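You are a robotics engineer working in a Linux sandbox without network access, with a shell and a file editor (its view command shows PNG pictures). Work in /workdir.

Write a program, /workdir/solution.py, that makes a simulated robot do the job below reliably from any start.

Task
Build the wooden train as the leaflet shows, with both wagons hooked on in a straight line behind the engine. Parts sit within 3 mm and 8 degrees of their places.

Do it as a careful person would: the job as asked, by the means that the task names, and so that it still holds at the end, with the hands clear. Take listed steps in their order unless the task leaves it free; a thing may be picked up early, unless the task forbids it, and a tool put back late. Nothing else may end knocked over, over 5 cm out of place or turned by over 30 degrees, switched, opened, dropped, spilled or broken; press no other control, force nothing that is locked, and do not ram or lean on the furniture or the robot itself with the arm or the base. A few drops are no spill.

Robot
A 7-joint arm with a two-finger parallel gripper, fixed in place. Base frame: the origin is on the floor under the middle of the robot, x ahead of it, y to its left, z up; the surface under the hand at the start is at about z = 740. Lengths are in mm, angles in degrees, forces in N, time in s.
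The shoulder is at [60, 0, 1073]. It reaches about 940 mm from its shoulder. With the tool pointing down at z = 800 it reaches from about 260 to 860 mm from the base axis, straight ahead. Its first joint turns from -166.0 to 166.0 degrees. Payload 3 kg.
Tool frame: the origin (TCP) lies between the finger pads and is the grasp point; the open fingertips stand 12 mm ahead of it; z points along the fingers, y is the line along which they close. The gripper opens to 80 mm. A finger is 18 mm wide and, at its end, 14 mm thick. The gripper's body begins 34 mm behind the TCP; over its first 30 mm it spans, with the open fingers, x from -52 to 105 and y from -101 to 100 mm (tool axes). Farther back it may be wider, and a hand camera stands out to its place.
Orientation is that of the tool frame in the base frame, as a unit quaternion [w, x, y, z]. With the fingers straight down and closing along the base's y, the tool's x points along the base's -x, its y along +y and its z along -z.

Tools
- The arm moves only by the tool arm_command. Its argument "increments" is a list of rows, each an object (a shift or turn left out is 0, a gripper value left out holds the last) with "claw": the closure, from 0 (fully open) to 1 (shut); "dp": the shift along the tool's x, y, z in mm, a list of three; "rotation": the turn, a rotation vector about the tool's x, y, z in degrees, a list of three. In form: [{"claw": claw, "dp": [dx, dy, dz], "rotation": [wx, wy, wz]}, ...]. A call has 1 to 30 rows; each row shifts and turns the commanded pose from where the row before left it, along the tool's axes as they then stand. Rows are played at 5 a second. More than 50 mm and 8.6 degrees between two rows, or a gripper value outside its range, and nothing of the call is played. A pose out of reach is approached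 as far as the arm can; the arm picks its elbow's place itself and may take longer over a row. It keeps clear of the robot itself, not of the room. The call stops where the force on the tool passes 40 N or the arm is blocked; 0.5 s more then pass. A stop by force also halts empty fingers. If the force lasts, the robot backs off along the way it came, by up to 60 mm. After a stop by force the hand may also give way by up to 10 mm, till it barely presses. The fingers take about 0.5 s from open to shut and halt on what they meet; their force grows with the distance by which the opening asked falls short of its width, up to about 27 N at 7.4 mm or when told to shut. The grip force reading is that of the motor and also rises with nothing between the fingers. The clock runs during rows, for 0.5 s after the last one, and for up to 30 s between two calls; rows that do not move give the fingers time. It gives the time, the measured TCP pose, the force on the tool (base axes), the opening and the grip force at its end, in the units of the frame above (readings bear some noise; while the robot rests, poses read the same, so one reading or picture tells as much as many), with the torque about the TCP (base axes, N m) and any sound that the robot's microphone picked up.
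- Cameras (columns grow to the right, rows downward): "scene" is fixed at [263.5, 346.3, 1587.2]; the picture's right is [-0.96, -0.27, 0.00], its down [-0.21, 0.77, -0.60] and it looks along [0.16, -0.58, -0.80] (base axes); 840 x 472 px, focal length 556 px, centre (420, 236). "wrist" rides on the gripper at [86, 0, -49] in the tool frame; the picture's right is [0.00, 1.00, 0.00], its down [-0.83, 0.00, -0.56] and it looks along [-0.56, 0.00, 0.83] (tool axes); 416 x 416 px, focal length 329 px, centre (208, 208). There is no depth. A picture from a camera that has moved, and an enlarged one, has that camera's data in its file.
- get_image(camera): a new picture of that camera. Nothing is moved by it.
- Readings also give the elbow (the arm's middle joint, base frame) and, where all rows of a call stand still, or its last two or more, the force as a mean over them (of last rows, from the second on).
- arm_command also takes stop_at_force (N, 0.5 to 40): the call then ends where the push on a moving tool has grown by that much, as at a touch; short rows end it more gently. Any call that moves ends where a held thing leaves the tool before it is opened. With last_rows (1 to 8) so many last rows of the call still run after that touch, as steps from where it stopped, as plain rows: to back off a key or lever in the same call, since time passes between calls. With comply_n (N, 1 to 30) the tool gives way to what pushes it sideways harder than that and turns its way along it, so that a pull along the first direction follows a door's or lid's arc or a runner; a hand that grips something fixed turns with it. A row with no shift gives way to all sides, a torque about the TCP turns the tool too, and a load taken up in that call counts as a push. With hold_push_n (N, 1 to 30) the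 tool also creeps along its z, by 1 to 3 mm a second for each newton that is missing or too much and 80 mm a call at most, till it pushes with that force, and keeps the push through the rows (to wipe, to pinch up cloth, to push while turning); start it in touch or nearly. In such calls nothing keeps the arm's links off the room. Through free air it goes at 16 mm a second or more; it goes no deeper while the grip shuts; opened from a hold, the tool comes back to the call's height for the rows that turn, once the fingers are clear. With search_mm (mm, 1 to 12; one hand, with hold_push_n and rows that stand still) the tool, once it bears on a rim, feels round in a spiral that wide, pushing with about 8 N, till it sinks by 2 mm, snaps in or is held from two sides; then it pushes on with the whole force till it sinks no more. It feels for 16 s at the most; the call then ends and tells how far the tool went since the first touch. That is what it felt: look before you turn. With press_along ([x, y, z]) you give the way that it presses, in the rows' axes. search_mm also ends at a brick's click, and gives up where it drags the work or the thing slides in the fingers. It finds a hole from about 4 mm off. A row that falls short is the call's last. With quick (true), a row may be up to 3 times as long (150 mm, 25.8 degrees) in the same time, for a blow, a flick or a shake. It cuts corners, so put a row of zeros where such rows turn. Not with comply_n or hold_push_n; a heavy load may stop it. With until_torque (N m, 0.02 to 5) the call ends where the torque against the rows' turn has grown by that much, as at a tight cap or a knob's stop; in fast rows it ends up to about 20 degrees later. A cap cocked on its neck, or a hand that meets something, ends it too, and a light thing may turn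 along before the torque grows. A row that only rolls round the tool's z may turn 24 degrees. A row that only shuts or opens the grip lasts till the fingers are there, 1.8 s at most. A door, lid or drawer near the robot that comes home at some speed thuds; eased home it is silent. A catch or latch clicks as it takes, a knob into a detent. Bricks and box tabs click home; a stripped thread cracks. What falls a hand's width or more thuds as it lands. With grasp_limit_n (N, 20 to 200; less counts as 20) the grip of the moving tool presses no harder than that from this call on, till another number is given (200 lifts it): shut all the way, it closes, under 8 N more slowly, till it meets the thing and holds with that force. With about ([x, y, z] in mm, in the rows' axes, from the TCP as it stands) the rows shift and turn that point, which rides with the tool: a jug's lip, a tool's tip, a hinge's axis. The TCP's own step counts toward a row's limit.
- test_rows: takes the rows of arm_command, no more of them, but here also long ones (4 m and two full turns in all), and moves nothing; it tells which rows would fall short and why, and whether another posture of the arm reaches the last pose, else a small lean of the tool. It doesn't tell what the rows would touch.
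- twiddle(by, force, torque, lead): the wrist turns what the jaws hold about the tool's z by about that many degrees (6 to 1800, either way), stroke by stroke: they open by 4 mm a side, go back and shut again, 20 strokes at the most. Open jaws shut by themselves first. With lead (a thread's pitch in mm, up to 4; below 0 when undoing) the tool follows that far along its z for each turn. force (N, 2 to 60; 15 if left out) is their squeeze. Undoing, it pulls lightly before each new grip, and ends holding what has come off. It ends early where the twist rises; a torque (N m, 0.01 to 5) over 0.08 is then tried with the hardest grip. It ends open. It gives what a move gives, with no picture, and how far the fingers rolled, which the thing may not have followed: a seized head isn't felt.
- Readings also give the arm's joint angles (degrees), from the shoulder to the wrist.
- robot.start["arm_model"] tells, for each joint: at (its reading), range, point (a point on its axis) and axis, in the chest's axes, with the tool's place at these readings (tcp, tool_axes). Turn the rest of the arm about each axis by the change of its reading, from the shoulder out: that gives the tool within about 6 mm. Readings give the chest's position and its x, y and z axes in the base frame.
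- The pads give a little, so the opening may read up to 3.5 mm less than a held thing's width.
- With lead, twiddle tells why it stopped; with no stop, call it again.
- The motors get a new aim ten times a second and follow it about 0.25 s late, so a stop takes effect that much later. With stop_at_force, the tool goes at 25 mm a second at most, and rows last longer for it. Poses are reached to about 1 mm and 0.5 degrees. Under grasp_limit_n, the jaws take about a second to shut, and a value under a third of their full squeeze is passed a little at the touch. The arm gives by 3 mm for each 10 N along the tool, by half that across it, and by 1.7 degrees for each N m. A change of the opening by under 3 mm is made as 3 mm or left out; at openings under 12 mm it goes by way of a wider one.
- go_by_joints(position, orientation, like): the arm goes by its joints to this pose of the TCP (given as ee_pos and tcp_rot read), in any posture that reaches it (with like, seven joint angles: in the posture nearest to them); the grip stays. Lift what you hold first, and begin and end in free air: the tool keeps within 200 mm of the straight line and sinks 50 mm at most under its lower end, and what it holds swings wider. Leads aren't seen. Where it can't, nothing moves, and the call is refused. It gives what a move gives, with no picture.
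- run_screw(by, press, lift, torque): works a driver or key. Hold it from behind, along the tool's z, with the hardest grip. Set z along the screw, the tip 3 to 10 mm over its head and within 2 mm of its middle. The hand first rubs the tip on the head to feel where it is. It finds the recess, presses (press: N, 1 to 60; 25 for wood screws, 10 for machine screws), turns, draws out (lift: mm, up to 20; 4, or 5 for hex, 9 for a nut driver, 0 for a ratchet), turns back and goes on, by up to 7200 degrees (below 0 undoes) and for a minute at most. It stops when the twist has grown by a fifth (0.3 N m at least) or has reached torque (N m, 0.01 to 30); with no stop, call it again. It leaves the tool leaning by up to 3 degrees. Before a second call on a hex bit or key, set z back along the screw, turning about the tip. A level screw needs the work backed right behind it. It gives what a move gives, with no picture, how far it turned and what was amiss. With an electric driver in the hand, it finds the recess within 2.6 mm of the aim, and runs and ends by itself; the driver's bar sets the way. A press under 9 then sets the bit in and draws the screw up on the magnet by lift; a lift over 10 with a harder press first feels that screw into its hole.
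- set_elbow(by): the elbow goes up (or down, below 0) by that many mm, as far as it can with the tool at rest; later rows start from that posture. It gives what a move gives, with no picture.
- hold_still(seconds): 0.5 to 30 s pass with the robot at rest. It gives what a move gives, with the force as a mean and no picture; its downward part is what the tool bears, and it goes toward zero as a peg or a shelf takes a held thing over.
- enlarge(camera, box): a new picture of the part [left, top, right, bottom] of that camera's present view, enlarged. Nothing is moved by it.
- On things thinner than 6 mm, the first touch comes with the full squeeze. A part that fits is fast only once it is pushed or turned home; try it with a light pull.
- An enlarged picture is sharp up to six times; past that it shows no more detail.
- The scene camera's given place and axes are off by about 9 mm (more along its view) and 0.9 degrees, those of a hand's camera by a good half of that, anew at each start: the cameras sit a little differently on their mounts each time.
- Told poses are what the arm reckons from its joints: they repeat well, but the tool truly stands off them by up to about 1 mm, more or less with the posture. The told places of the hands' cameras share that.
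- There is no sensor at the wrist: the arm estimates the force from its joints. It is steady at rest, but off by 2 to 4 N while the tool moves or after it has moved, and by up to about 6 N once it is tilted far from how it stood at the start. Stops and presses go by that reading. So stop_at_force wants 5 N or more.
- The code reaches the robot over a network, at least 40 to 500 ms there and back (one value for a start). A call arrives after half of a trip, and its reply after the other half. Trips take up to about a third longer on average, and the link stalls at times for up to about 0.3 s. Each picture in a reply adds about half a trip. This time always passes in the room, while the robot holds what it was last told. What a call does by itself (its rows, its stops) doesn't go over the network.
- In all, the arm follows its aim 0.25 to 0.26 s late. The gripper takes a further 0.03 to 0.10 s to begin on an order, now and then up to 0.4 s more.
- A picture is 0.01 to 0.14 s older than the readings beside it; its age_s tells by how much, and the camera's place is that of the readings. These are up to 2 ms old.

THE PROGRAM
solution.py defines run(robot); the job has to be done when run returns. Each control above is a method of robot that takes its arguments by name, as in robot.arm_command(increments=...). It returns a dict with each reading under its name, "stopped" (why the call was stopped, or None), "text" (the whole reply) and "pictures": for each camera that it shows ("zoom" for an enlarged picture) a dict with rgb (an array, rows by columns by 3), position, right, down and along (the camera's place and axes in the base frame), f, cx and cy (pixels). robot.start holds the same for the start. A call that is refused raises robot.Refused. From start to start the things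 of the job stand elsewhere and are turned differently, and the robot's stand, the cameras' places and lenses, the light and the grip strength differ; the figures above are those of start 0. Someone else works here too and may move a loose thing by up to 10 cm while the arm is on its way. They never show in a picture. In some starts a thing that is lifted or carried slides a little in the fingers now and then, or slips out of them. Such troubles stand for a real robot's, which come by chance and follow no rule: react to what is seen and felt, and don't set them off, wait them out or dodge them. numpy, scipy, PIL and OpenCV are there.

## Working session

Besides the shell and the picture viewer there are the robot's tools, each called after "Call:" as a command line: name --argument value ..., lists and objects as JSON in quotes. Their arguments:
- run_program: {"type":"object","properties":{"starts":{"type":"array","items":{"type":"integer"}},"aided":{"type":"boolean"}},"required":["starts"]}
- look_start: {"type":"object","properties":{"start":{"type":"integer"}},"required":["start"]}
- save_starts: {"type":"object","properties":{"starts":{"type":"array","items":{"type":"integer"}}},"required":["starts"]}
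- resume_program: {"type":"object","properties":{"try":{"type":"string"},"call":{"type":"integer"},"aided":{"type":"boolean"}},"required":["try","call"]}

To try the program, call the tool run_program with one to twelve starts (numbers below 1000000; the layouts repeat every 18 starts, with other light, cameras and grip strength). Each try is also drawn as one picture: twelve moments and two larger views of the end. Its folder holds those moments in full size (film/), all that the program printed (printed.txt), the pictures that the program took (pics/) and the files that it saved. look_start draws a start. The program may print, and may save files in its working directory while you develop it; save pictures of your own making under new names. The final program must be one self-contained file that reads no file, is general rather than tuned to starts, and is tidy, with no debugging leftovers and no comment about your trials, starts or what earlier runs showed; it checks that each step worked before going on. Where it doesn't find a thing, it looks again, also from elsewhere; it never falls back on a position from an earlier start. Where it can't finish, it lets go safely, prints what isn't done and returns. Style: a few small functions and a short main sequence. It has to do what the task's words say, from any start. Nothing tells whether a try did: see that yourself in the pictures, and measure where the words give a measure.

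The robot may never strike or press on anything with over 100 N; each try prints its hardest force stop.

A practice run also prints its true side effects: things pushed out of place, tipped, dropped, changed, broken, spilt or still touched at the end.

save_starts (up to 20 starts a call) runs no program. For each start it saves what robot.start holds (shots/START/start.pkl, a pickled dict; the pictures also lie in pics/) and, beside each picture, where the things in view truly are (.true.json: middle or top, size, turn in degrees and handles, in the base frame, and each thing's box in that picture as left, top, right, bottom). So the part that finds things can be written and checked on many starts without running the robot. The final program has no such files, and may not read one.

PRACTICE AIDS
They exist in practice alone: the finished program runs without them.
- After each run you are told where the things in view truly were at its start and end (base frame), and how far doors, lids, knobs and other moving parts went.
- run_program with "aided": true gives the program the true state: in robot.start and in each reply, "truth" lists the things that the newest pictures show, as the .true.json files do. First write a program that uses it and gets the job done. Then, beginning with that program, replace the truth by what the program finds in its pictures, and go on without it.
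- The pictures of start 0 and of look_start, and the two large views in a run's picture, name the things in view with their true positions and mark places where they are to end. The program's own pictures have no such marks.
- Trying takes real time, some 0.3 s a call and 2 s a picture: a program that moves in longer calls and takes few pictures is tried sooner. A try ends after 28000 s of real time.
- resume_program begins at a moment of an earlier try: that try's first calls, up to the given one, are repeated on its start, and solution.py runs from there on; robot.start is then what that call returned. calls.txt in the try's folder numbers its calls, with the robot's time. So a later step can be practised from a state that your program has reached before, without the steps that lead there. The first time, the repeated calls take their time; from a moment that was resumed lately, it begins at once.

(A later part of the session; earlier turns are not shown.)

```bash
cd /workdir && cat src/30_vision.py src/35_find.py
```

```text
# ---------------------------------------------------------------- pictures

COLOURS = ('table', 'red', 'orange', 'wood', 'yellow', 'green', 'teal', 'blue', 'white', 'black')
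UNKNOWN = 255


def ramp(x, zero, one):
    return np.clip((x - zero) / (one - zero), 0, 1)


def tones(rgb):
    """Two logarithmic colour differences and the brightness of each pixel."""
    logs = np.log(cv2.GaussianBlur(np.asarray(rgb, np.float32), (0, 0), 1.0) + 8)
    r, g, b = cv2.split(logs)
    return cv2.merge([r - (g + b) / 2, 0.866 * (g - b), logs.max(2)])


def commonest_tint(pictures):
    """The colour that fills most of these pictures: that of the table."""
    tints = np.vstack([tones(p['rgb'])[::4, ::4, :2].reshape(-1, 2) for p in pictures])
    counts, xs, ys = np.histogram2d(*tints.T, bins=150, range=[(-1.5, 1.5)] * 2)
    i, j = np.unravel_index(cv2.GaussianBlur(counts, (0, 0), 2).argmax(), counts.shape)
    return np.array([xs[i], ys[j]]) + 0.01


def table_tone(tone, tint):
    """The table's tone all over a picture, carried on smoothly behind the things on it."""
    small = tone[4::8, 4::8]
    smooth = norm(small - cv2.blur(tone, (9, 9))[4::8, 4::8], axis=2) < 0.04

    def likeness(reference, *widths):
        return smooth * np.exp(-np.sum(((small - reference) / widths) ** 2, 2) / 2) + 1e-12

    mean = np.r_[tint, 0]
    for widths in ((0.03, 0.03, 99), (0.03, 0.03, 0.5), (0.03, 0.03, 0.3)):
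        mean = np.average(small.reshape(-1, 3), 0, likeness(mean, *widths).ravel())
    field, gate = mean, likeness(mean, 0.04, 0.04, 0.3) > 0.1
    for _ in range(2):
        weight = gate * likeness(field, 0.04, 0.04, 0.25)
        mixed = cv2.GaussianBlur(np.dstack([small * weight[..., None], weight]), (0, 0), 5)
        field = (mixed[..., :3] + 0.05 * mean) / (mixed[..., 3:] + 0.05)
    return cv2.resize(field.astype(np.float32), tone.shape[1::-1])


def colour_maps(rgb, tint):
    """For each of COLOURS, how well each pixel matches it (0 to 1)."""
    tone = tones(rgb)
    x, y, level = cv2.split(tone - table_tone(tone, tint))
    strength, hue = cv2.cartToPolar(x, y, angleInDegrees=True)
    bluish = -0.7 * (x + y)

    def band(low, high, least, soft=8):
        off = np.abs(wrap(hue - (low + high) / 2)) - (high - low) / 2
        return ramp(off, soft, 0) * ramp(strength, 0.6 * least, least)

    pale = ramp(strength, 0.55, 0.4)
    white = np.maximum(ramp(bluish, 0.04, 0.09) * ramp(level, -0.6, -0.35), ramp(level, 0.15, 0.3))
    dark = np.maximum(ramp(level, -0.6, -0.9), ramp(bluish, 0.03, 0.08) * ramp(level, -0.2, -0.45))
    maps = {'table': ramp(strength, 0.12, 0.06) * ramp(np.abs(level + 0.3), 0.7, 0.5),
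            'red': band(-20, 10, 0.45), 'orange': band(16, 34, 0.45), 'wood': band(20, 50, 0.17),
            'yellow': band(42, 70, 0.35, 6), 'green': band(135, 176, 0.25),
            'teal': band(182, 203, 0.4), 'blue': band(203, 235, 0.6),
            'white': white * pale * ramp(bluish, -0.08, -0.02), 'black': dark * pale}
    return np.stack([maps[colour] for colour in COLOURS]).astype(np.float32)


class View:
    """A picture with its camera; `cover` lists (shape, pose) of the hand's things in view."""

    def __init__(self, picture, correction=np.eye(4), cover=(), tint=None):
        axes = np.c_[picture['right'], picture['down'], picture['along']]
        self.told = pose(picture['position'], Rotation.from_matrix(axes).as_rotvec(degrees=True))
        self.pose = self.told @ correction
        self.f = picture['f']
        self.centre = np.array([picture['cx'], picture['cy']]) - 0.5
        self.image = cv2.GaussianBlur(np.asarray(picture['rgb'], np.float32), (0, 0), 0.7)
        self.size = np.array(self.image.shape[1::-1])
        self.cover = list(cover)
        self.colours = None if tint is None else colour_maps(picture['rgb'], tint)

    @property
    def eye(self):
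        return self.pose[:3, 3]

    def project(self, points):
        local = (points - self.eye) @ self.pose[:3, :3]
        return self.centre + self.f * local[..., :2] / np.maximum(local[..., 2:], 1e-3)

    def inside(self, pixels, margin=3):
        return np.all((pixels >= margin) & (pixels <= self.size - 1 - margin), axis=-1)

    def ground(self, pixels, z=TABLE):
        """Where the rays of these pixels meet the level plane at height z."""
        flat = (np.asarray(pixels, float) - self.centre) / self.f
        rays = np.concatenate([flat, np.ones_like(flat[..., :1])], -1) @ self.pose[:3, :3].T
        return self.eye + rays * (z - self.eye[2]) / np.minimum(rays[..., 2:], -1e-3)

    def scale(self, point):
        """Pixels to the millimetre at a point."""
        return self.f / max((point - self.eye) @ self.pose[:3, 2], 1.0)

    def outline(self, corners):
        """The polygon that a convex solid covers in the picture."""
        depth = (corners - self.eye) @ self.pose[:3, 2] - 20
        if depth.min() < 0:
            ahead, behind = np.meshgrid(np.flatnonzero(depth > 0), np.flatnonzero(depth <= 0))
            a, b = corners[ahead.ravel()], corners[behind.ravel()]
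            share = (depth[ahead] / (depth[ahead] - depth[behind])).reshape(-1, 1)
            corners = np.vstack([corners[depth > 0], a + (b - a) * share])
        if len(corners) < 3:
            return None
        return cv2.convexHull(self.project(corners).astype(np.float32))[:, 0]

    def paint(self, bodies, size=None, origin=(0, 0), zoom=1.0):
        """A picture of colour numbers (0 where nothing is) of (shape, pose) bodies."""
        canvas = np.zeros(tuple(self.size[::-1] if size is None else size), np.uint8)
        for shape, T in bodies:
            patches = [(COLOURS.index(c), v) for c, v in zip(shape.colours, shape.corners)]
            patches += [(UNKNOWN, rim) for rim, facing in shape.rims
                        if facing * T[:3, 2] @ (self.eye - apply(T, rim[0])) > 0]
            for number, corners in patches:
                polygon = self.outline(apply(T, corners))
                if polygon is not None:
                    polygon = ((polygon - origin + 0.5) * zoom - 0.5) * 8
                    cv2.fillConvexPoly(canvas, polygon.round().astype(np.int32), number, shift=3)
        return canvas

    def steps(self, pixels, normals, reach):
        """Offset and strength of the best colour step along each normal, within reach."""
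        s = np.arange(-np.ceil(reach) - 1, np.ceil(reach) + 1.1, 0.5)
        line = pixels[:, None] + normals[:, None] * s[:, None]
        aside = normals[:, None, ::-1] * (1, -1)
        profile = sum(cv2.remap(self.image, (line + k * aside).astype(np.float32), None,
                                cv2.INTER_LINEAR, borderMode=cv2.BORDER_REPLICATE)
                      for k in (-1, 0, 1)) / 3
        change = profile[:, 2:] - profile[:, :-2]
        grey = change.mean(2)
        step = np.sqrt(grey ** 2 + 3 * np.sum((change - grey[..., None]) ** 2, 2))
        step /= profile[:, 1:-1].mean(2) + 50
        before, at, after, s = step[:, :-2], step[:, 1:-1], step[:, 2:], s[2:-2]
        merit = (at >= before) * (at >= after) * np.minimum(at, 0.2) * np.exp(-(s / reach) ** 2)
        best = np.arange(len(pixels)), merit.argmax(1)
        bend = np.minimum(before[best] - 2 * at[best] + after[best], -1e-6)
        offset = s[best[1]] + 0.25 * np.clip((before[best] - after[best]) / bend, -1, 1)
        return offset, ramp(at[best], 0.02, 0.07) * (merit[best] > 0)


# ---------------------------------------------------------------- fitting models to edges

def visible_edges(shape, T, view, blockers):
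    """Numbers of the shape's edge points that show in the view, and their share of all."""
    eye = apply(inv(T), view.eye)
    sight = unit(eye - shape.edge)
    left, right = np.sum(sight * shape.left, 1), np.sum(sight * shape.right, 1)
    chosen = np.flatnonzero((left * right < 0) | (shape.sharp & (left > 0.1) & (right > 0.1)))
    chosen = chosen[~shape.hides(shape.edge[chosen], eye)]
    count = max(len(chosen), 1)
    chosen = chosen[view.inside(view.project(apply(T, shape.edge[chosen])))]
    for margin, bodies in ((-1.0, view.cover), (0.3, blockers)):
        for other, where in bodies:
            local = inv(where)
            points, eye = apply(local @ T, shape.edge[chosen]), apply(local, view.eye)
            aside = norm(np.cross(unit(points - eye), other.centre - eye), axis=1)
            if np.any(aside < other.radius):
                chosen = chosen[~other.hides(points, eye, margin)]
    return chosen, len(chosen) / count


def match_edges(shape, T, view, chosen, reach):
    """For edge points: their places, offsets to the picture's edges (px), weights, and how
    the offsets change per mm of the points' movement."""
    points = apply(T, shape.edge[chosen])
    pixels = view.project(points)
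    along = unit(view.project(points + 0.1 * shape.tangent[chosen] @ T[:3, :3].T) - pixels)
    normals = along[:, ::-1] * (-1, 1)
    offset, strength = view.steps(pixels, normals, reach)
    slope = np.stack([np.sum((view.project(points + 0.01 * axis) - pixels) * normals, 1) * 100
                      for axis in np.eye(3)], 1)
    return points, offset, strength, slope


def motion_rows(points, slope, frame):
    """How the offsets change with a shift and turn about the axes of a frame."""
    local = slope @ frame[:3, :3]
    return np.c_[local, np.radians(np.cross(apply(inv(frame), points), local))]


def fit(shape, T, views, blockers, spread, axes=np.eye(4), reaches=(4, 2.5, 1.5, 1, 0.7)):
    """Move a pose to where the shape's edges meet those of the pictures.

    spread is how far it may be off along and about the given axes. Returns the pose, the share
    of its visible edges that were found, and the share of its edges that is visible.
    """
    frame = axes.copy()
    frame[:3, 3] = apply(T, shape.centre)
    prior, change, start = np.diag(1 / np.square(spread)), np.zeros(6), inv(frame) @ T
    seen_at, support, share = None, 0.0, 0.0
    for reach in reaches:
        if seen_at is None or norm(change - seen_at) > 1.5:
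            seen_at = change.copy()
            sights = [(view, *visible_edges(shape, T, view, blockers)) for view in views]
            sights = [sight for sight in sights if len(sight[1]) >= 12]
            if not sights:
                return T, 0.0, 0.0
            share = max(sight[2] for sight in sights)
        normal, right, found = prior.copy(), -prior @ change, []
        moved = frame @ pose(change[:3], change[3:])
        for view, chosen, _ in sights:
            pixels = max(2.0, reach * view.scale(frame[:3, 3]))
            points, offset, strength, slope = match_edges(shape, T, view, chosen, pixels)
            rows = motion_rows(points, slope, moved)
            weight = strength / (1 + (2.5 * offset / pixels) ** 2) ** 2
            normal += rows.T @ (rows * weight[:, None])
            right += rows.T @ (weight * offset)
            found.append((strength > 0.3) & (np.abs(offset) < 0.6 * pixels))
        change = change + np.linalg.solve(normal, right)
        T = frame @ pose(change[:3], change[3:]) @ start
        support = np.concatenate(found).mean()
    return T, support, share


# ---------------------------------------------------------------- finding things by colour

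def open_pixels(view, blockers):
    """Where neither the hand nor one of the blockers is in the picture."""
    hidden = cv2.dilate(view.paint(view.cover), np.ones((7, 7))) | view.paint(blockers)
    return cv2.dilate(hidden, np.ones((3, 3))) == 0


def window(view, shape, T, spare):
    """Corner and size of a square of the picture round a thing, with `spare` mm to each side."""
    middle = apply(T, shape.centre)
    half = int(min(1.2 * (shape.radius + spare) * view.scale(middle), view.size.max())) + 4
    return view.project(middle).round().astype(int) - half, 2 * half


def crop(image, corner, size):
    """A square of an image, zero where it lies outside."""
    return cv2.warpAffine(image.astype(np.float32), np.float32(np.c_[np.eye(2), -corner]), (size, size))


def overlap(colour, shape, T, view, free):
    """How well a thing's outline and colours match the picture, and how much of it shows."""
    corner, size = window(view, shape, T, 5)
    if np.any(corner > view.size) or np.any(corner + size < 0):
        return 0.0, 0.0
    painted, free = view.paint([(shape, T)], (size, size), corner), crop(free, corner, size) > 0
    own = crop(view.colours[COLOURS.index(colour)], corner, size)
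    depth = cv2.distanceTransform(np.uint8(painted == 0), cv2.DIST_L2, 3)
    halo = (depth > 2) & (depth < 3 + 0.3 * np.count_nonzero(painted) ** 0.5) & free
    hits, area = 0.0, 0
    for number in np.setdiff1d(painted, (0, UNKNOWN)):
        patch = (painted == number) & free
        hits += crop(view.colours[number], corner, size)[patch].sum()
        area += patch.sum()
    shows = np.count_nonzero(painted[free]) / max(np.count_nonzero(painted), 1)
    return hits / max(area + own[halo].sum(), 1), shows


def guesses(kind, rest, view, free):
    """Rough poses of a kind of thing on the blobs of its colour; `rest` is the way it lies."""
    own = view.colours[COLOURS.index(kind.colour)] * free
    solid = cv2.morphologyEx(np.uint8(own > 0.5), cv2.MORPH_OPEN, np.ones((4, 4)))
    _, _, stats, middles = cv2.connectedComponentsWithStats(solid)
    centre, number = apply(rest, kind.shape.centre), COLOURS.index(kind.colour)
    turn = kind.turn if rest[2, 2] > 0.9 else 360
    for area, middle in zip(stats[1:, cv2.CC_STAT_AREA], middles[1:]):
        foot = view.ground(middle, TABLE + centre[2]) - (0, 0, centre[2])
        poses = [pose(foot, (0, 0, yaw)) @ shift(*-centre[:2]) @ rest
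                 for yaw in range(0, max(turn, 1), 4 if kind.shape.radius > 50 else 10)]
        corner, size = window(view, kind.shape, poses[0], 0)
        expected = np.sum(view.paint([(kind.shape, poses[0])], (size, size), corner) == number)
        if not 0.2 * expected < area < 4 * expected or polar(foot)[1] > 1100:
            continue
        slack, zoom, found = size // 4, min(1, 120 / size), []
        numbers = [COLOURS.index(colour) for colour in set(kind.shape.colours)]
        maps = [crop((2 * view.colours[n] - 1) * free, corner - slack, size + 2 * slack) for n in numbers]
        patch = cv2.resize(np.dstack(maps), None, fx=zoom, fy=zoom, interpolation=cv2.INTER_AREA)
        for T in poses:
            painted = view.paint([(kind.shape, T)], (round(size * zoom),) * 2, corner, zoom)
            template = np.float32(painted[..., None] == numbers)
            _, merit, _, at = cv2.minMaxLoc(cv2.matchTemplate(patch, template, cv2.TM_CCORR))
            there = view.ground(middle + np.array(at) / zoom - slack, TABLE + centre[2]) - foot
            found.append((merit / zoom ** 2, shift(*there[:2]) @ T))
        best = int(np.argmax([merit for merit, _ in found]))
        for i in (best, best - len(found) // 2) if turn == 360 else (best,):
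            if found[i][0] > 0.25 * expected:
                yield found[i][1]


def likeness(colour, shape, T, views, frees, blockers):
    """How well edges and colours agree with a pose (0 to 1), and how many views' worth show it."""
    total, shown = 0.0, 1e-6
    for view, free in zip(views, frees):
        if overlap(colour, shape, T, view, free)[1] > 0.3:
            near, support, _ = fit(shape, T, [view], blockers, flat(2, 1), reaches=(4, 2.5, 1.2))
            match, shows = overlap(colour, shape, near, view, free)
            total, shown = total + shows ** 2 * (match + support) / 2, shown + shows ** 2
    return total / shown, shown


def flat(slide, turn):
    """The spread of a thing that rests on the table."""
    return slide, slide, 0.01, 0.01, 0.01, turn


def find(kind, views, blockers, rests=(np.eye(4),)):
    """Poses at which a kind of thing shows in the views, with their likeness, the best first."""
    frees, found = [open_pixels(view, blockers) for view in views], []
    for rest, (view, free) in product(rests, zip(views, frees)):
        for T in guesses(kind, rest, view, free):
            if any(score > 0.75 and norm(twist(inv(T) @ other)) < 20 for score, other in found):
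                continue
            T, support, _ = fit(kind.shape, T, [view], blockers, flat(5, 6), reaches=(7, 5, 4, 3, 2))
            if support > 0.5 and overlap(kind.colour, kind.shape, T, view, free)[0] > 0.4:
                score, shown = likeness(kind.colour, kind.shape, T, views, frees, blockers)
                found.append((score * min(1, 0.5 + shown), T))
    return sorted(found, key=lambda entry: -entry[0])


def find_leaflet(shape, views):
    """The pose at which the sheet's foot and sides best part white from other colours."""
    inner = [(15, y) for y in np.linspace(-190, 190, 11)]
    outer = [(-15, y) for _, y in inner]
    for side, up in product((-1, 1), (30, 70, 110, 150, 190)):
        inner, outer = inner + [(up, side * 197)], outer + [(up, side * 225)]
    probes = apply(spin(y=-60), np.c_[inner + outer, np.zeros(2 * len(inner))]).clip(min=(-99, -999, 0))
    whites = [np.where(open_pixels(view, []), cv2.blur(view.colours[COLOURS.index('white')], (9, 9)), np.nan)
              for view in views]
    middle = np.median([polar(view.eye)[0] for view in views])
    grid = np.array(list(product(np.arange(-50, 51, 2.5) + middle, range(450, 950, 20), range(-60, 61, 5))))
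    for _ in range(2):
        places = SHOULDER[0] + grid[:, 1] * np.exp(1j * np.radians(grid[:, 0]))
        turned = places[:, None] + np.exp(1j * np.radians(grid[:, :1] + grid[:, 2:])) * (probes[:, :2] @ (1, 1j))
        points = np.dstack([turned.real, turned.imag, np.broadcast_to(TABLE + probes[:, 2], turned.shape)])
        merit = 0
        for view, white in zip(views, whites):
            pixels = view.project(points).astype(np.float32)
            seen = cv2.remap(white.astype(np.float32), pixels, None, cv2.INTER_NEAREST, borderValue=np.nan)
            merit += np.nansum(seen[:, :len(inner)] - seen[:, len(inner):] - 0.3, 1)
        best = merit.argmax()
        T = pose((places[best].real, places[best].imag, TABLE), (0, 0, grid[best, 0] + grid[best, 2]))
        grid = grid[best] + np.array(list(product(np.linspace(-1, 1, 9), repeat=3))) * (2.5, 20, 5)
    return fit(shape, T, views, [], flat(10, 3), reaches=(12, 8, 5, 4))[:2]


# ---------------------------------------------------------------- the camera's place on the hand

def reconcile(shape, poses, views):
    """The correction of the told camera pose under which a thing's poses in several views agree.

    Returns the common pose, the correction, and the greatest disagreement left, in pixels.
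    """
    marks = shape.skin[::50]
    seen = [view.project(apply(T, marks)) for T, view in zip(poses, views)]

    def unpack(x):
        return levelled(poses[0]) @ pose((*x[:2], 0), (0, 0, x[2])), pose(x[3:6], x[6:])

    def misses(x):
        T, correction = unpack(x)
        for view in views:
            view.pose = view.told @ correction
        return np.ravel([view.project(apply(T, marks)) - at for view, at in zip(views, seen)])

    result = least_squares(lambda x: np.r_[misses(x), x[3:] * (1, 1, 1, 5, 5, 5)], np.zeros(9),
                           loss='soft_l1')
    return (*unpack(result.x), np.sqrt(np.mean(misses(result.x).reshape(len(views), -1) ** 2, 1)).max())


def calibrate(shape, T, correction, views, blockers):
    """Fit a thing's pose on the table and the camera's correction to the edges in all views."""
    for reach in (5, 4, 3, 2, 1.5, 1, 0.7, 0.7):
        normal, right = np.diag(1 / np.square(flat(5, 5) + (5, 5, 5, 1, 1, 1))), np.zeros(12)
        for view in views:
            chosen, _ = visible_edges(shape, T, view, blockers)
            pixels = max(2.0, reach * view.scale(T[:3, 3]))
            points, offset, strength, slope = match_edges(shape, T, view, chosen, pixels)
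            rows = np.c_[motion_rows(points, slope, T), -motion_rows(points, slope, view.pose)]
            weight = strength / (1 + (2.5 * offset / pixels) ** 2) ** 2
            normal += rows.T @ (rows * weight[:, None])
            right += rows.T @ (weight * offset)
        change = np.linalg.solve(normal, right)
        T, correction = T @ pose(change[:3], change[3:6]), correction @ pose(change[6:9], change[9:])
        for view in views:
            view.pose = view.told @ correction
    return T, correction
```

```bash
cd /workdir && cat src/40_arm.py src/50_plan.py
```

```text
# ---------------------------------------------------------------- the arm

def polar(point):
    """Azimuth and distance of a point about the arm's first joint."""
    x, y = point[:2] - SHOULDER[:2]
    return np.degrees(np.arctan2(y, x)), np.hypot(x, y)


def hand_pose(azimuth, radius, z, roll=0.0, lean_out=0.0, lean_aside=0.0):
    """A tool pose in polar terms. At roll 0 the camera is on the side of the base."""
    return (shift(*SHOULDER[:2]) @ spin(z=azimuth) @ pose((radius, 0, z), (lean_aside, -lean_out, 0))
            @ spin(z=roll) @ spin(y=180))


def hand_terms(T):
    """The inverse of hand_pose."""
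    azimuth, radius = polar(T[:3, 3])
    local = spin(z=-azimuth) @ T @ spin(y=180)
    axis = np.cross((0, 0, 1), local[:3, 2])
    lean = unit(axis) * np.degrees(np.arctan2(norm(axis), local[2, 2]))
    roll = wrap(heading(spin(*-lean) @ local) - 45) + 45
    return np.array([azimuth, radius, T[2, 3], roll, -lean[1], lean[0]])


def posture(T):
    """Joint angles with the elbow on top, and the distance from shoulder to wrist."""
    x, y, z = T[:3, :3].T
    flange = T[:3, 3] - 207 * z - SHOULDER
    forearm, upper, lower = unit(flange), 326.6, 392.8
    for _ in range(5):
        link = -unit(forearm - (forearm @ z) * z)
        wrist = flange + 88 * link
        span = norm(wrist)
        rise = np.arcsin(wrist[2] / span)
        beta, gamma = (np.arccos(np.clip((a * a + span ** 2 - b * b) / (2 * a * span), -1, 1))
                       for a, b in ((upper, lower), (lower, upper)))
        pitch = rise - gamma - np.radians(12.1)
        forearm = np.r_[np.cos(pitch) * unit(wrist[:2]), np.sin(pitch)]
    joints = np.degrees([np.arctan2(wrist[1], wrist[0]), -rise - beta, 0, beta + gamma, 0,
                         np.arccos(forearm @ z), -np.arctan2(link @ y, link @ x)])
    joints += (0, 75.4, 0, 26.7, 0, 0, 0)
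    joints[6] = wrap(joints[6] + 45) - 45
    return joints, span


def strain(T):
    """0 for an easy pose, rising toward the arm's limits, infinite beyond them."""
    joints, span = posture(T)
    if span > 712 or joints[3] > 169 or joints[5] < 8 or not -195 < joints[6] < 105:
        return np.inf
    return max(0, span - 685) + max(0, joints[3] - 160) + max(0, abs(joints[6] + 45) - 120) / 5


def paced(route, length, angle, speed):
    """Poses of route(0..1), one a row, with a soft start and end; speed is in mm a row."""
    rows = max(length / speed, angle / min(7.5, speed / 3), 1)
    ramp_rows = int(min(2, rows / 2))
    steps = np.r_[np.arange(1, ramp_rows + 1), np.full(int(np.ceil(rows)) - ramp_rows, ramp_rows + 1),
                  np.arange(ramp_rows, 0, -1)]
    return [route(s) for s in np.cumsum(steps) / steps.sum()]


def line(a, b, speed=40):
    step = twist(inv(a) @ b)
    return paced(lambda s: a @ pose(s * step[:3], s * step[3:]), norm(step[:3]), norm(step[3:]), speed)


def arc(a, b, speed=40):
    """Like line, but round the base, so that the wrist's roll stays within its range."""
    start, step = hand_terms(a), hand_terms(b) - hand_terms(a)
    length = norm([np.radians(step[0]) * max(start[1], start[1] + step[1]), step[1], step[2]])
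    angle = norm([abs(step[0] + step[3]) + 0.3 * abs(step[0]), *step[4:]])
    return paced(lambda s: hand_pose(*(start + s * step)), length, 1.1 * angle, speed)


class Arm:
    """The robot's controls, in terms of tool poses."""

    def __init__(self, robot):
        self.robot, self.opening = robot, 80.0
        self.read(robot.start)
        self.aim = self.tool

    def read(self, reply):
        w, x, y, z = reply['tcp_rot']
        self.tool = pose(reply['ee_pos'], Rotation.from_quat([x, y, z, w]).as_rotvec(degrees=True))
        self.reply, self.width = reply, reply['grip_width']
        if reply.get('stopped'):
            self.aim = self.tool
        return reply.get('stopped')

    def follow(self, poses, rest=0, **options):
        """Play the poses; returns why the arm stopped early, if it did."""
        steps = [twist(inv(a) @ b) for a, b in zip([self.aim] + poses, poses)]
        rows = [{'dp': s[:3].tolist(), 'rotation': s[3:].tolist()} for s in steps] + [{}] * rest
        self.aim = poses[-1]
        for chunk in np.array_split(rows, -(-len(rows) // 30)):
            stopped = self.read(self.robot.arm_command(increments=list(chunk), **options))
            if stopped:
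                return stopped
        return None

    def move(self, T, speed=40, rest=0, **options):
        return self.follow(line(self.aim, T, speed), rest, **options)

    def jump(self, T):
        """Go to a pose in free air by the joints, ending with the elbow on top."""
        x, y, z, w = Rotation.from_matrix(T[:3, :3]).as_quat().tolist()
        self.aim = T
        return self.read(self.robot.go_by_joints(position=T[:3, 3].tolist(), orientation=[w, x, y, z],
                                                 like=posture(T)[0].tolist()))

    def jaws(self, opening):
        self.opening = float(np.clip(opening, 0, 80))
        self.read(self.robot.arm_command(increments=[{'claw': 1 - self.opening / 80}]))

    def picture(self):
        return self.robot.get_image(camera='wrist')['pictures']['wrist']


# ---------------------------------------------------------------- room and reach

Move = namedtuple('Move', 'cost thing grasp start goal')
NO_MOVE = Move(np.inf, None, None, None, None)


class Thing:
    """Something on the table. A vehicle's shape grows by the parts that are put on it."""

    def __init__(self, name, kind, T):
        self.name, self.kind, self.shape, self.pose = name, kind, kind.shape, T
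        self.load, self.loose = [], bool(kind.grips) and name != 'engine'

    @property
    def body(self):
        return self.shape, self.pose


def cloud(bodies):
    return np.vstack([apply(T, shape.skin) for shape, T in bodies]).astype(np.float32)


def gaps(points, T, boxes, enough=25.0):
    """For boxes given in the frame T, the distance (up to `enough`) to the nearest point."""
    found = np.full(len(boxes), float(enough))
    for i, (low, high) in enumerate(boxes):
        middle, half = apply(T, (low + high) / 2), (high - low) / 2
        extent = np.abs(T[:3, :3]) @ (half + enough)
        near = points[points[:, 2] > middle[2] - extent[2]]
        near = near[np.abs(near[:, 0] - middle[0]) < extent[0]]
        near = near[np.abs(near[:, 1] - middle[1]) < extent[1]]
        found[i] = (np.abs((near - middle) @ T[:3, :3]) - half).max(1).min(initial=enough)
    return found


def lowest(T, boxes):
    """The height of the boxes' lowest corner."""
    return min(apply(T, boxes.mean(1))[:, 2] - np.ptp(boxes, axis=1) @ np.abs(T[2, :3]) / 2)


def bounds(shape, T=np.eye(4)):
    """The box round a shape at the pose T."""
    corners = apply(T, np.vstack(shape.corners))
    return np.array([[corners.min(0), corners.max(0)]])


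def raised(T, height):
    return shift(z=height) @ T


def around(points, T, reach=330):
    return points[norm(points[:, :2] - T[:2, 3], axis=1) < reach]


class Grasp:
    """A way to hold a thing: the tool's pose in the thing's frame, and the jaws' widths."""

    def __init__(self, tool, width, cost):
        self.tool, self.width, self.cost = tool, width, cost
        self.opening = min(width + 13, 80)
        self.boxes = hand_boxes(self.opening)

    def bother(self, T, points):
        """The cost of using the grasp on the thing at T, among these obstacles."""
        tool = T @ self.tool
        cost = max(strain(tool), strain(raised(tool, 60)))
        if np.isfinite(cost):
            room = gaps(points, tool, self.boxes, 12)
            cost += np.sum(100 / room - 100 / 12) if room.min() > 2 else np.inf
        return cost


@lru_cache(maxsize=None)
def grasps(kind, shape):
    """Ways to hold an upright thing, the best first."""
    found = []
    for (point, azimuths, width, cost), tilt in product(kind.grips, TILTS):
        for azimuth in azimuths[:1] if kind.turn == 0 else azimuths:
            grasp = Grasp(pose(point, (0, 0, azimuth)) @ spin(y=180 + tilt), width, cost + abs(tilt))
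            lack = max(0, 2 - lowest(grasp.tool, grasp.boxes))
            grasp.tool = raised(grasp.tool, lack)
            if lack < 4 and gaps(shape.skin, grasp.tool, grasp.boxes, 2).min() > 1.5:
                found.append(grasp)
    return sorted(found, key=lambda grasp: grasp.cost)


def alike(kind, T):
    """The poses in which a thing looks as it does at T."""
    return [T @ spin(z=turn) for turn in range(0, 360, kind.turn or 15)]


def best_move(thing, goal, points):
    """The cheapest way to move a thing to a goal among obstacles; with no goal, to pick it up."""
    starts = alike(thing.kind, thing.pose) if thing.kind.turn == 0 else [thing.pose]
    here, best = around(points, thing.pose), NO_MOVE
    goals, there = (starts, None) if goal is None else (alike(thing.kind, goal), around(points, goal))
    for grasp in grasps(thing.kind, thing.shape):
        if grasp.cost >= best.cost:
            break
        costs = np.array([[grasp.cost + grasp.bother(T, here)] for T in starts])
        if goal is not None and costs.min() < best.cost:
            first, last = ([hand_terms(T @ grasp.tool)[3] for T in Ts] for Ts in (starts, goals))
            costs = costs + [grasp.bother(T, there) for T in goals]
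            costs += np.abs(np.subtract.outer(first, last)) / 60
        i, j = np.unravel_index(costs.argmin(), costs.shape)
        if costs[i, j] < best.cost:
            best = Move(costs[i, j], thing, grasp, starts[i], goals[j])
    return best


def route(start, end, points, boxes):
    """Poses from one place to another: up, round the base at the least clear height, and down."""
    a, b = hand_terms(start), hand_terms(end)
    ways = sorted(product((2000, 560, 430), range(0, 331, 30)), key=lambda w: w[1] + 6e4 / w[0])
    for room, (radius, rise) in product((15, 6), ways):
        z = max(a[2], b[2]) + rise
        corners = [hand_pose(t[0], min(t[1], limit), z, *t[3:])
                   for t, limit in ((a, 2000), (a, radius), (b, radius), (b, 2000))]
        level = [T for p, q in zip(corners, corners[1:]) if not np.allclose(p, q) for T in arc(p, q)]
        if z < 1150 and all(np.isfinite(strain(T)) and gaps(points, T, boxes, room).min() >= room
                            for T in level):
            return ((line(start, corners[0]) if z > a[2] + 1 else []) + level
                    + (line(corners[-1], end) if z > b[2] + 1 else [])) or [end]
    raise Trouble('no clear way for the hand')


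class Layout:
    """Where everything is, and what to move next."""

    def __init__(self):
        self.kinds, self.things, self.area, self.done = catalogue(), [], None, 0
        self.fixtures = [(Shape([('white', lathe([(105, 0), (105, 450)]))]), shift(60, 0, TABLE))]

    def named(self, name):
        return [thing for thing in self.things if thing.name == name]

    def bodies(self, *but):
        return self.fixtures + [thing.body for thing in self.things if thing not in but]

    def seat(self, step):
        """Where the part of a step belongs, as the train stands now."""
        _, carrier, place, _ = STEPS[step]
        if self.named(carrier)[0].loose:
            return self.seat([s[0] for s in STEPS].index(carrier)) @ shift(*place)
        return self.named(carrier)[0].pose @ shift(*place)

    def coming(self, until):
        """The bodies that the train gains before a step."""
        return [(self.kinds[STEPS[step][0]].shape, self.seat(step)) for step in range(self.done, until)]

    def next_move(self):
        """The move that does the next step, or one that makes room for it; and which it is."""
        goal, loose = self.seat(self.done), [thing for thing in self.things if thing.loose]
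        parts = sorted(self.named(STEPS[self.done][0]), key=lambda t: norm(t.pose[:2, 3] - goal[:2, 3]))
        now, new = self.bodies(*loose), self.coming(self.done + 1)
        for thing in loose:
            if thing is parts[0] or norm(thing.pose[:2, 3] - goal[:2, 3]) > 250:
                continue
            before, after = (best_move(thing, None, cloud(b)).cost for b in (now, now + new))
            covered = gaps(cloud([thing.body]), goal, bounds(new[0][0]))[0] < 12
            if covered or after > max(40, before + 20):
                return self.parking(thing), False
        move = best_move(parts[0], goal, cloud(self.bodies(parts[0])))
        if move.cost > 50:
            other = self.hindrance(parts[0], goal, move.cost - 30)
            if other or move is NO_MOVE:
                return self.parking(other or parts[0]), False
        return move, True

    def hindrance(self, thing, goal, limit):
        """A loose thing without which a move would cost less than the limit."""
        others = [t for t in self.things if t.loose and t is not thing]
        move = best_move(thing, goal, cloud(self.bodies(thing, *others)))
        if move.cost >= limit:
            return None
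        bother = [sum(move.grasp.bother(T, cloud([other.body])) for T in (move.start, move.goal))
                  for other in others]
        return others[np.argmax(bother)] if others else None

    def spots(self, thing):
        """Free places on the table, away from the train and within easy reach, the best first."""
        low, high = self.area.min_bound, self.area.max_bound
        grid = np.array(list(product(*(np.arange(a, b, 15) for a, b in zip(low, high)))))
        inside = (grid @ self.area.equations[:, :2].T + self.area.equations[:, 2]).max(1)
        size = norm(thing.shape.skin[:, :2], axis=1).max()
        others, train = (cKDTree(cloud(b)[::3, :2]).query(grid)[0] - size
                         for b in (self.bodies(thing), self.coming(len(STEPS))))
        radius, way = norm(grid - SHOULDER[:2], axis=1), norm(grid - thing.pose[:2, 3], axis=1)
        cost = (np.maximum(0, 60 - others) + np.maximum(0, 90 - train) / 2 + way / 20
                + np.maximum(0, np.abs(radius - 500) - 140) / 2)
        cost[(inside > -size) | (others < 15) | (train < 25)] = np.inf
        while np.isfinite(cost.min()):
            best = grid[cost.argmin()]
            cost[norm(grid - best, axis=1) < 40] = np.inf
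            yield best

    def parking(self, thing, depth=0):
        """A move to a free place from which the thing can later go to its seat."""
        points = cloud(self.bodies(thing))
        if best_move(thing, None, points).cost > 90 and depth < 3:
            other = self.hindrance(thing, None, best_move(thing, None, points).cost - 40)
            if other:
                return self.parking(other, depth + 1)
        step = max(i for i, s in enumerate(STEPS) if s[0] == thing.name)
        later = cloud(self.bodies(*[t for t in self.things if t.loose]) + self.coming(step))
        best, least = NO_MOVE, np.inf
        for rank, spot in zip(range(8), self.spots(thing)):
            for turn in (0, 90, 45, -45) if thing.kind.turn else (0,):
                goal = pose((*spot, TABLE), (0, 0, heading(self.seat(step)) + turn))
                move = best_move(thing, goal, points)
                if move.cost + 8 * rank < least:
                    onward = best_move(Thing(thing.name, thing.kind, goal), self.seat(step), later)
                    if move.cost + 8 * rank + onward.cost < least:
                        best, least = move, move.cost + 8 * rank + onward.cost
        if best is NO_MOVE:
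            raise Trouble(f'no way to move the {thing.name}')
        return best
```

```bash
cd /workdir && cat src/60_eyes.py src/70_job.py dev/tail.py dev/build.sh dev/show.py dev/load.py
```

```text
# ---------------------------------------------------------------- keeping track of things

class Hand:
    """The arm with its camera and what it holds, moving among the things of a layout."""

    def __init__(self, robot):
        self.arm, self.layout = Arm(robot), Layout()
        self.mount = inv(self.arm.tool) @ View(robot.start['pictures']['wrist']).told
        self.correction, self.tint, self.held, self.hold = np.eye(4), None, None, None
        overview = View(robot.start['pictures']['scene'])
        self.middle = polar(overview.ground(overview.centre))[0]

    def view(self, picture, width):
        view = View(picture, self.correction, tint=self.tint)
        view.tool = view.told @ inv(self.mount)
        view.cover = [(fingers(round(width)), view.tool)]
        return view

    def look(self):
        """A new view; a held thing's place in the fingers is measured in it."""
        view = self.view(self.arm.picture(), self.arm.width)
        if self.held:
            self.hold = self.measure_hold(view)
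            view.cover.append((self.held.shape, view.tool @ self.hold))
        return view

    def measure_hold(self, view):
        T, support, _ = fit(self.held.shape, view.tool @ self.hold, [view], [], (3, 1, 2, 1.5, 4, 2),
                            view.tool, (4, 3, 2, 1.5, 1, 0.7, 0.7))
        if support < 0.5:
            raise Trouble(f'the {self.held.name} is not in the fingers as it was')
        return inv(view.tool) @ T

    def boxes(self):
        """The hand and what it holds."""
        boxes = hand_boxes(max(self.arm.width, self.arm.opening))
        return np.vstack([boxes, bounds(self.held.shape, self.hold)]) if self.held else boxes

    def obstacles(self):
        return cloud(self.layout.bodies(self.held))

    def fits(self, T, room):
        return np.isfinite(strain(T)) and gaps(self.obstacles(), T, self.boxes(), room).min() >= room

    def check(self, stopped):
        if stopped:
            raise Trouble(f'the arm stopped: {stopped}')

    def travel(self, T):
        self.check(self.arm.follow(route(self.arm.aim, T, self.obstacles(), self.boxes()), rest=1))
        if abs(self.arm.reply['joint angles'][2]) > 25:
            self.check(self.arm.jump(T))

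    def viewpoint(self, point, distance, roll, lean):
        """The tool pose from which the camera looks at a point, leaning about the fingers' line."""
        T = hand_pose(*polar(point), point[2], roll) @ spin(y=lean)
        return T @ shift(*-apply(self.mount, (0, 0, distance)))

    def locate(self, thing, views):
        """Measure where a thing on the table stands; False if it is not near where it was."""
        blockers = self.layout.bodies(thing, self.held)
        T, support, _ = fit(thing.shape, levelled(thing.pose), views, blockers,
                            (3, 3, 0.5, 0.1, 0.1, 3), reaches=(5, 4, 2.5, 1.5, 1, 0.7))
        match = max(overlap(thing.kind.colour, thing.shape, T, v, open_pixels(v, blockers))[0]
                    for v in views)
        if support > 0.5 and match > 0.45:
            thing.pose = T
        return support > 0.5 and match > 0.45

    def sweep(self, span):
        """Pictures of the table from high up, in two arcs round the base."""
        side, pictures = (1 if polar(self.arm.aim[:3, 3])[0] < self.middle else -1), []
        for radius, lean, step, way in ((400, -30, 25, side), (620, -14, 15, -side)):
            for azimuth in np.linspace(-span, span, 1 + round(2 * span / step)):
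                self.check(self.arm.jump(hand_pose(self.middle + way * azimuth, radius, 1060, 0, lean)))
                pictures.append((self.arm.picture(), self.arm.width))
        if self.tint is None:
            self.tint = commonest_tint([picture for picture, _ in pictures])
        return [self.view(*entry) for entry in pictures]

    def calibrate(self, engine, survey):
        """Look at the engine from all sides to learn where the camera truly sits on the hand."""
        views = []
        for roll, lean, distance in ((-80, 0, 200), (-20, 25, 260), (40, 0, 160), (100, -15, 220),
                                     (170, 15, 200), (0, -10, 170), (70, 25, 200), (-60, 20, 170)):
            T = self.viewpoint(apply(engine.pose, (0, 0, 40)), distance, roll, lean)
            if len(views) < 5 and lowest(T, self.boxes()) > TABLE + 100 and self.fits(T, 25):
                self.travel(T)
                views.append(self.look())
        poses = []
        for view in views:
            rough = guesses(engine.kind, np.eye(4), view, open_pixels(view, self.layout.fixtures))
            T = min(rough, key=lambda T: sum(differ(T, engine.pose)))
            poses.append(fit(engine.shape, T, [view], [], (5, 5, 3, 1, 1, 4), reaches=(7, 5, 4, 3, 2))[0])
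        T, correction, _ = reconcile(engine.shape, poses, views)
        engine.pose, self.correction = calibrate(engine.shape, T, correction, views, self.layout.fixtures)
        for view in survey:
            view.pose = view.told @ self.correction
        return views

    def survey(self):
        """Find the leaflet and every part."""
        layout, views = self.layout, self.sweep(45)
        stand, _ = find_leaflet(leaflet(), views)
        layout.fixtures.append((leaflet(), stand))
        engine = Thing('engine', layout.kinds['engine'], find(layout.kinds['engine'], views, layout.fixtures)[0][1])
        layout.things.append(engine)
        views += self.calibrate(engine, views)
        layout.fixtures[-1] = leaflet(), find_leaflet(leaflet(), views)[0]
        for name, kind in layout.kinds.items():
            for _ in range(max(1, [step[0] for step in STEPS].count(name)) - len(layout.named(name))):
                found = find(kind, views, layout.bodies())
                if found and found[0][0] > 0.55:
                    layout.things.append(Thing(name, kind, found[0][1]))
        corners = apply(stand, [(0, -210, 0), (0, 210, 0)])
        layout.area = ConvexHull(np.vstack([cloud([t.body for t in layout.things]), corners])[:, :2])


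# ---------------------------------------------------------------- the job

def settle(hand, target):
    """Bring the tool to target(view), which is worked out anew from each picture."""
    for _ in range(4):
        view = hand.look()
        wanted = target(view)
        distance, angle = differ(view.tool, wanted)
        if distance < 1.2 and angle < 0.7:
            break
        hand.check(hand.arm.move(wanted, 25, rest=1))
    return wanted


def pick(hand, move):
    arm, thing, grasp = hand.arm, move.thing, move.grasp
    thing.pose = move.start
    over = thing.shape.skin[:, 2].max() - grasp.tool[2, 3] + 22
    arm.jaws(grasp.opening)
    hand.travel(raised(thing.pose @ grasp.tool, over + 55))
    views = []

    def target(view):
        views.append(view)
        if not hand.locate(thing, views[:1] + views[1:][-1:]):
            raise Trouble(f'the {thing.name} is not where it was')
        return raised(thing.pose @ grasp.tool, over)

    hand.check(arm.move(target(hand.look()), 25, rest=1))
    hand.check(arm.move(raised(settle(hand, target), -over), 15, stop_at_force=10))
    arm.jaws(0)
    if abs(arm.width - grasp.width) > 6:
        raise Trouble(f'the fingers missed the {thing.name}')
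    hand.held, hand.hold = thing, inv(grasp.tool)
    hand.check(arm.move(raised(arm.aim, 45), 20, rest=1))
    hand.look()


def release(hand, grasp, rise):
    hand.arm.jaws(grasp.opening)
    hand.held = None
    hand.check(hand.arm.move(raised(hand.arm.aim, rise), 25, rest=1))


def park(hand, move):
    arm, thing = hand.arm, move.thing
    hand.travel(raised(move.goal, 40) @ inv(hand.hold))
    above = settle(hand, lambda view: raised(move.goal, 10) @ inv(hand.hold))
    arm.move(raised(above, -10), 10, stop_at_force=8)
    thing.pose = move.goal
    release(hand, move.grasp, 80)
    if not hand.locate(thing, [hand.look()]):
        raise Trouble(f'the {thing.name} does not stand where it was put')


def mount(hand, move):
    arm, layout, thing = hand.arm, hand.layout, move.thing
    _, name, _, entry = STEPS[layout.done]
    carrier = layout.named(name)[0]
    seat, views = inv(carrier.pose) @ move.goal, []

    def target(view):
        views.append(view)
        if not hand.locate(carrier, views[:1] + views[1:][-1:]):
            raise Trouble(f'the {name} is not where it was')
        return raised(carrier.pose @ seat, entry + 6) @ inv(hand.hold)

    above = raised(move.goal, entry + 70) @ inv(hand.hold)
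    aside = shift(*-35 * unit(above[:2, 0])) @ above
    hand.travel(aside if hand.fits(aside, 15) else above)
    hand.check(arm.move(target(hand.look()), 20, rest=1))
    hand.check(arm.move(raised(settle(hand, target), -entry - 5.7), 10, stop_at_force=8))
    hand.look()
    thing.pose = carrier.pose @ seat
    release(hand, move.grasp, entry + 55)
    view = hand.look()
    hand.locate(carrier, [view])
    thing.loose = False
    if thing.kind.turn < 360:
        carrier.shape = carrier.shape.joined(thing.shape, seat)
        carrier.load.append((thing, seat))
        layout.things.remove(thing)
    layout.done += 1


def run(robot):
    hand = Hand(robot)
    hand.survey()
    while hand.layout.done < len(STEPS):
        move, final = hand.layout.next_move()
        pick(hand, move)
        (mount if final else park)(hand, move)
    hand.arm.move(raised(hand.arm.aim, 80))


# ======== dev tail
import pickle as _pk, time as _tm, traceback as _tb, sys as _sys
_LOG=open('log.txt','w'); _H=[None]; _N=[0]; _CALLS=[0]; _STORE=[]
def _log(*a):
    h=_H[0]; _LOG.write(f"[{_CALLS[0]} t{h.arm.reply['t'] if h else 0:.0f}] "+' '.join(str(x) for x in a)+'\n'); _LOG.flush()
def _f(T,d=1): return np.round(twist(T),d).tolist()
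def _wrap(owner,name,after=None,before=None):
    g=globals(); old=getattr(owner,name) if owner else g[name]
    def new(*a,**k):
        c=before(*a,**k) if before else None
        r=old(*a,**k)
        if after: after(r,c,*a,**k)
        return r
    setattr(owner,name,new) if owner else g.__setitem__(name,new)
class _Rob:
    def __init__(s,r): s.r=r; s.start=r.start; s.Refused=r.Refused; s.truth=None
    def __getattr__(s,n):
        f=getattr(s.r,n)
        def g(**k):
            _CALLS[0]+=1; r=f(**k)
            if 'truth' in r: s.truth=r['truth']
            if r.get('stopped'): _log('STOPPED',n,r['stopped'],r.get('force'),r.get('grip_width'))
            for l in r['text'].split('\n'):
                if 'sound' in l or 'heard' in l: _log('SOUND',l)
            return r
        return g
_fit=fit; _last=[None]
def fit(*a,**k):
    r=_fit(*a,**k); _last[0]=r; return r
def _looked(v,c,h,*a):
    _N[0]+=1; v.n=_N[0]
    _STORE.append(dict(n=v.n,call=_CALLS[0],rgb=cv2.imencode('.png',np.asarray(a[0]['rgb']))[1],cam={k:x for k,x in a[0].items() if k!='rgb'},width=a[1],done=h.layout.done,
        things=[(t.name,t.pose,[(p.name,s) for p,s in t.load]) for t in h.layout.things],held=h.held and h.held.name,hold=h.hold,D=h.correction,tint=h.tint,mount=h.mount,fix=[T for _,T in h.layout.fixtures],truth=h.arm.robot.truth))
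_wrap(Hand,'view',_looked)
_wrap(Hand,'measure_hold',lambda r,c,h,v:_log(f'  hold v{v.n}',_f(r@inv(h.hold)),f'sup {_last[0][1]:.2f} sh {_last[0][2]:.2f} w {h.arm.width}'))
_wrap(Hand,'locate',lambda r,c,h,t,vs:_log(f'  locate {t.name} v{[v.n for v in vs]}',r,_f(inv(c)@t.pose),f'sup {_last[0][1]:.2f} sh {_last[0][2]:.2f}'),lambda h,t,vs:t.pose)
_wrap(Hand,'calibrate',lambda r,c,h,*a:_log('calibrated',len(r),_f(h.correction,2)))
_wrap(Hand,'survey',lambda r,c,h,*a:_log('surveyed',[(t.name,*np.round(t.pose[:2,3]).astype(int).tolist()) for t in h.layout.things]))
_wrap(Layout,'next_move',lambda r,c,l:_log('MOVE',l.done,r[0].thing.name,'seat' if r[1] else 'PARK',f'cost {r[0].cost:.0f}','grip',np.round(r[0].grasp.tool[:3,3]).tolist(),r[0].grasp.width,'from',hand_terms(r[0].start@r[0].grasp.tool).round().tolist(),'to',hand_terms(r[0].goal@r[0].grasp.tool).round().tolist()))
_wrap(Arm,'move',lambda r,c,arm,T,*a,**k:_log('  move',_f(inv(c)@T),'err',_f(inv(T)@arm.tool),'F',arm.reply['force'],k.get('stop_at_force','')),lambda arm,*a,**k:arm.aim)
_wrap(Arm,'jaws',lambda r,c,arm,o:_log('  jaws',o,arm.width,arm.reply['grip_force']))
_wrap(Hand,'travel',lambda r,c,h,T:_log('  travel',hand_terms(T).round().tolist(),'err',_f(inv(T)@h.arm.tool),'j',h.arm.reply['joint angles']))
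_wrap(Hand,'__init__',lambda r,c,h,*a:_H.__setitem__(0,h))
_wrap(Trouble,'__init__',lambda r,c,e,*a:_log('TROUBLE',*a))
_run=run
def run(robot):
    t=_tm.time(); c=_tm.process_time()
    try: _run(_Rob(robot))
    except Exception: _log(_tb.format_exc()); print('CRASH',_tb.format_exc()[-300:])
    _log('END',_H[0].layout.done,f'real {_tm.time()-t:.0f} cpu {_tm.process_time()-c:.0f}'); print('done',_H[0].layout.done,f'real {_tm.time()-t:.0f} cpu {_tm.process_time()-c:.0f}')
    _pk.dump(_STORE,open('views.pkl','wb'))
#!/bin/sh
# dev/build.sh [final]
cd /workdir
if [ "$1" = final ]; then cat src/*.py > solution.py; else cat src/*.py dev/tail.py > solution.py; fi
python3 -m py_compile solution.py
# show.py RUN n1 n2 ... : overlays of stored views (model as it was at the NEXT stored view)
exec(open('/workdir/dev/load.py').read())
K=catalogue(); LEAF=leaflet()
def stored(run): return pickle.load(open(f'/workdir/runs/{run}/views.pkl','rb'))
def rebuild(S,n,after=True):
    e=S[n-1]; nx=S[min(n,len(S)-1)] if after else e
    v=View(dict(e['cam'],rgb=cv2.imdecode(e['rgb'],-1)),nx['D'],tint=nx['tint']); v.tool=v.told@inv(e['mount']); v.cover=[(fingers(round(e['width'])),v.tool)]
    B=[]
    for name,T,load in nx['things']:
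        if name==e['held'] and (name!='churn' or norm(T[:3,3]-v.tool[:3,3])<120): continue
        B+=[(K[name].shape,T)]+[(K[p].shape,T@s) for p,s in load]
    H=(K[e['held']].shape,v.tool@(nx['hold'] if nx['held']==e['held'] else e['hold'])) if e['held'] else None
    return v,B,H,e
if __name__=='__main__' and len(sys.argv)>2:
    S=stored(sys.argv[1]); ims=[]; k=float(os.environ.get('K',1))
    for a in sys.argv[2:]:
        n=int(a.rstrip('rc')); v,B,H,e=rebuild(S,n)
        im=cv2.resize(show_colours(v),None,fx=k,fy=k) if a[-1]=='c' else overlay(v,[] if a[-1]=='r' else B+([H] if H else []),k)
        cv2.putText(im,a,(4,18),0,0.6,(0,255,255),2); ims.append(im)
    montage(ims,min(len(ims),int(os.environ.get('C',4))),'/workdir/dev/a.png')
import glob,pickle,json,time,sys,os
for f in sorted(glob.glob('/workdir/src/*.py')): exec(compile(open(f).read(),f,'exec'))
NAMES={'toy engine':'engine','red boiler block':'boiler','black chimney':'chimney','yellow steam dome':'dome','yellow cab block':'cab','black cab roof':'roof','goods wagon':'goods wagon','orange long block':'orange block','white round block':'white ring','teal long block':'teal block','yellow round block':'yellow ring','green plank':'plank','milk wagon':'milk wagon','toy milk churn':'churn','orange tail lamp':'lamp'}
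def true_pose(t): return pose((*t['centre'][:2],740),(0,0,t['yaw']))@shift({'toy engine':-14.5}.get(t['name'],0))
def overlay(view,bodies,k=1,blockers=True):
    im=cv2.resize(view.image[...,::-1].astype('u1'),None,fx=k,fy=k,interpolation=cv2.INTER_CUBIC)
    for i,(sh,T) in enumerate(bodies):
        ch,_=visible_edges(sh,T,view,[b for j,b in enumerate(bodies) if j!=i and blockers])
        for p in view.project(apply(T,sh.edge[ch])): cv2.circle(im,tuple(((p+0.5)*k*16-8).astype(int)),10,(255,0,255),-1,cv2.LINE_AA,4)
    return im
def montage(ims,cols,name):
    ims=list(ims)+[np.zeros_like(ims[0])]*(-len(ims)%cols)
    cv2.imwrite(name,np.vstack([np.hstack(ims[i:i+cols]) for i in range(0,len(ims),cols)]))
PAL=np.array([(128,128,128),(0,0,255),(0,128,255),(100,170,220),(0,255,255),(0,200,0),(200,200,0),(255,0,0),(255,255,255),(0,0,0)],'f4')
def show_colours(v):
    c=v.colours.copy(); c[3]*=0.9; c[0]*=0.9
    k=c.argmax(0); m=c.max(0)[...,None]
    return (PAL[k]*m+(1-m)*np.array([160,60,160])).astype('u1')
def survey_data(n): return pickle.load(open(f'/workdir/runs/008_start{n}/data.pkl','rb'))
def draw_layout(L,extra=(),S=0.6,tools=()):
    c=L.area.points.mean(0); im=np.full((600,700,3),170,'u1')
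    px=lambda p:np.c_[350-(p[:,1]-c[1])*S,300-(p[:,0]-c[0])*S].round().astype('i4')
    cv2.polylines(im,[px(L.area.points[L.area.vertices])],True,(0,0,0),1)
    for sh,T in L.bodies():
        for col,cs in sorted(zip(sh.colours,sh.corners),key=lambda x:x[1][:,2].max()): cv2.fillConvexPoly(im,cv2.convexHull(px(apply(T,cs))),PAL[COLOURS.index(col)].tolist())
    for sh,T in extra:
        for cs in sh.corners: cv2.polylines(im,[cv2.convexHull(px(apply(T,cs)))],True,(255,0,255),1)
    for T,bx in tools:
        for b in bx[:8]: cv2.polylines(im,[cv2.convexHull(px(apply(T,box(*b.T))))],True,(0,80,0),1)
    return im
```

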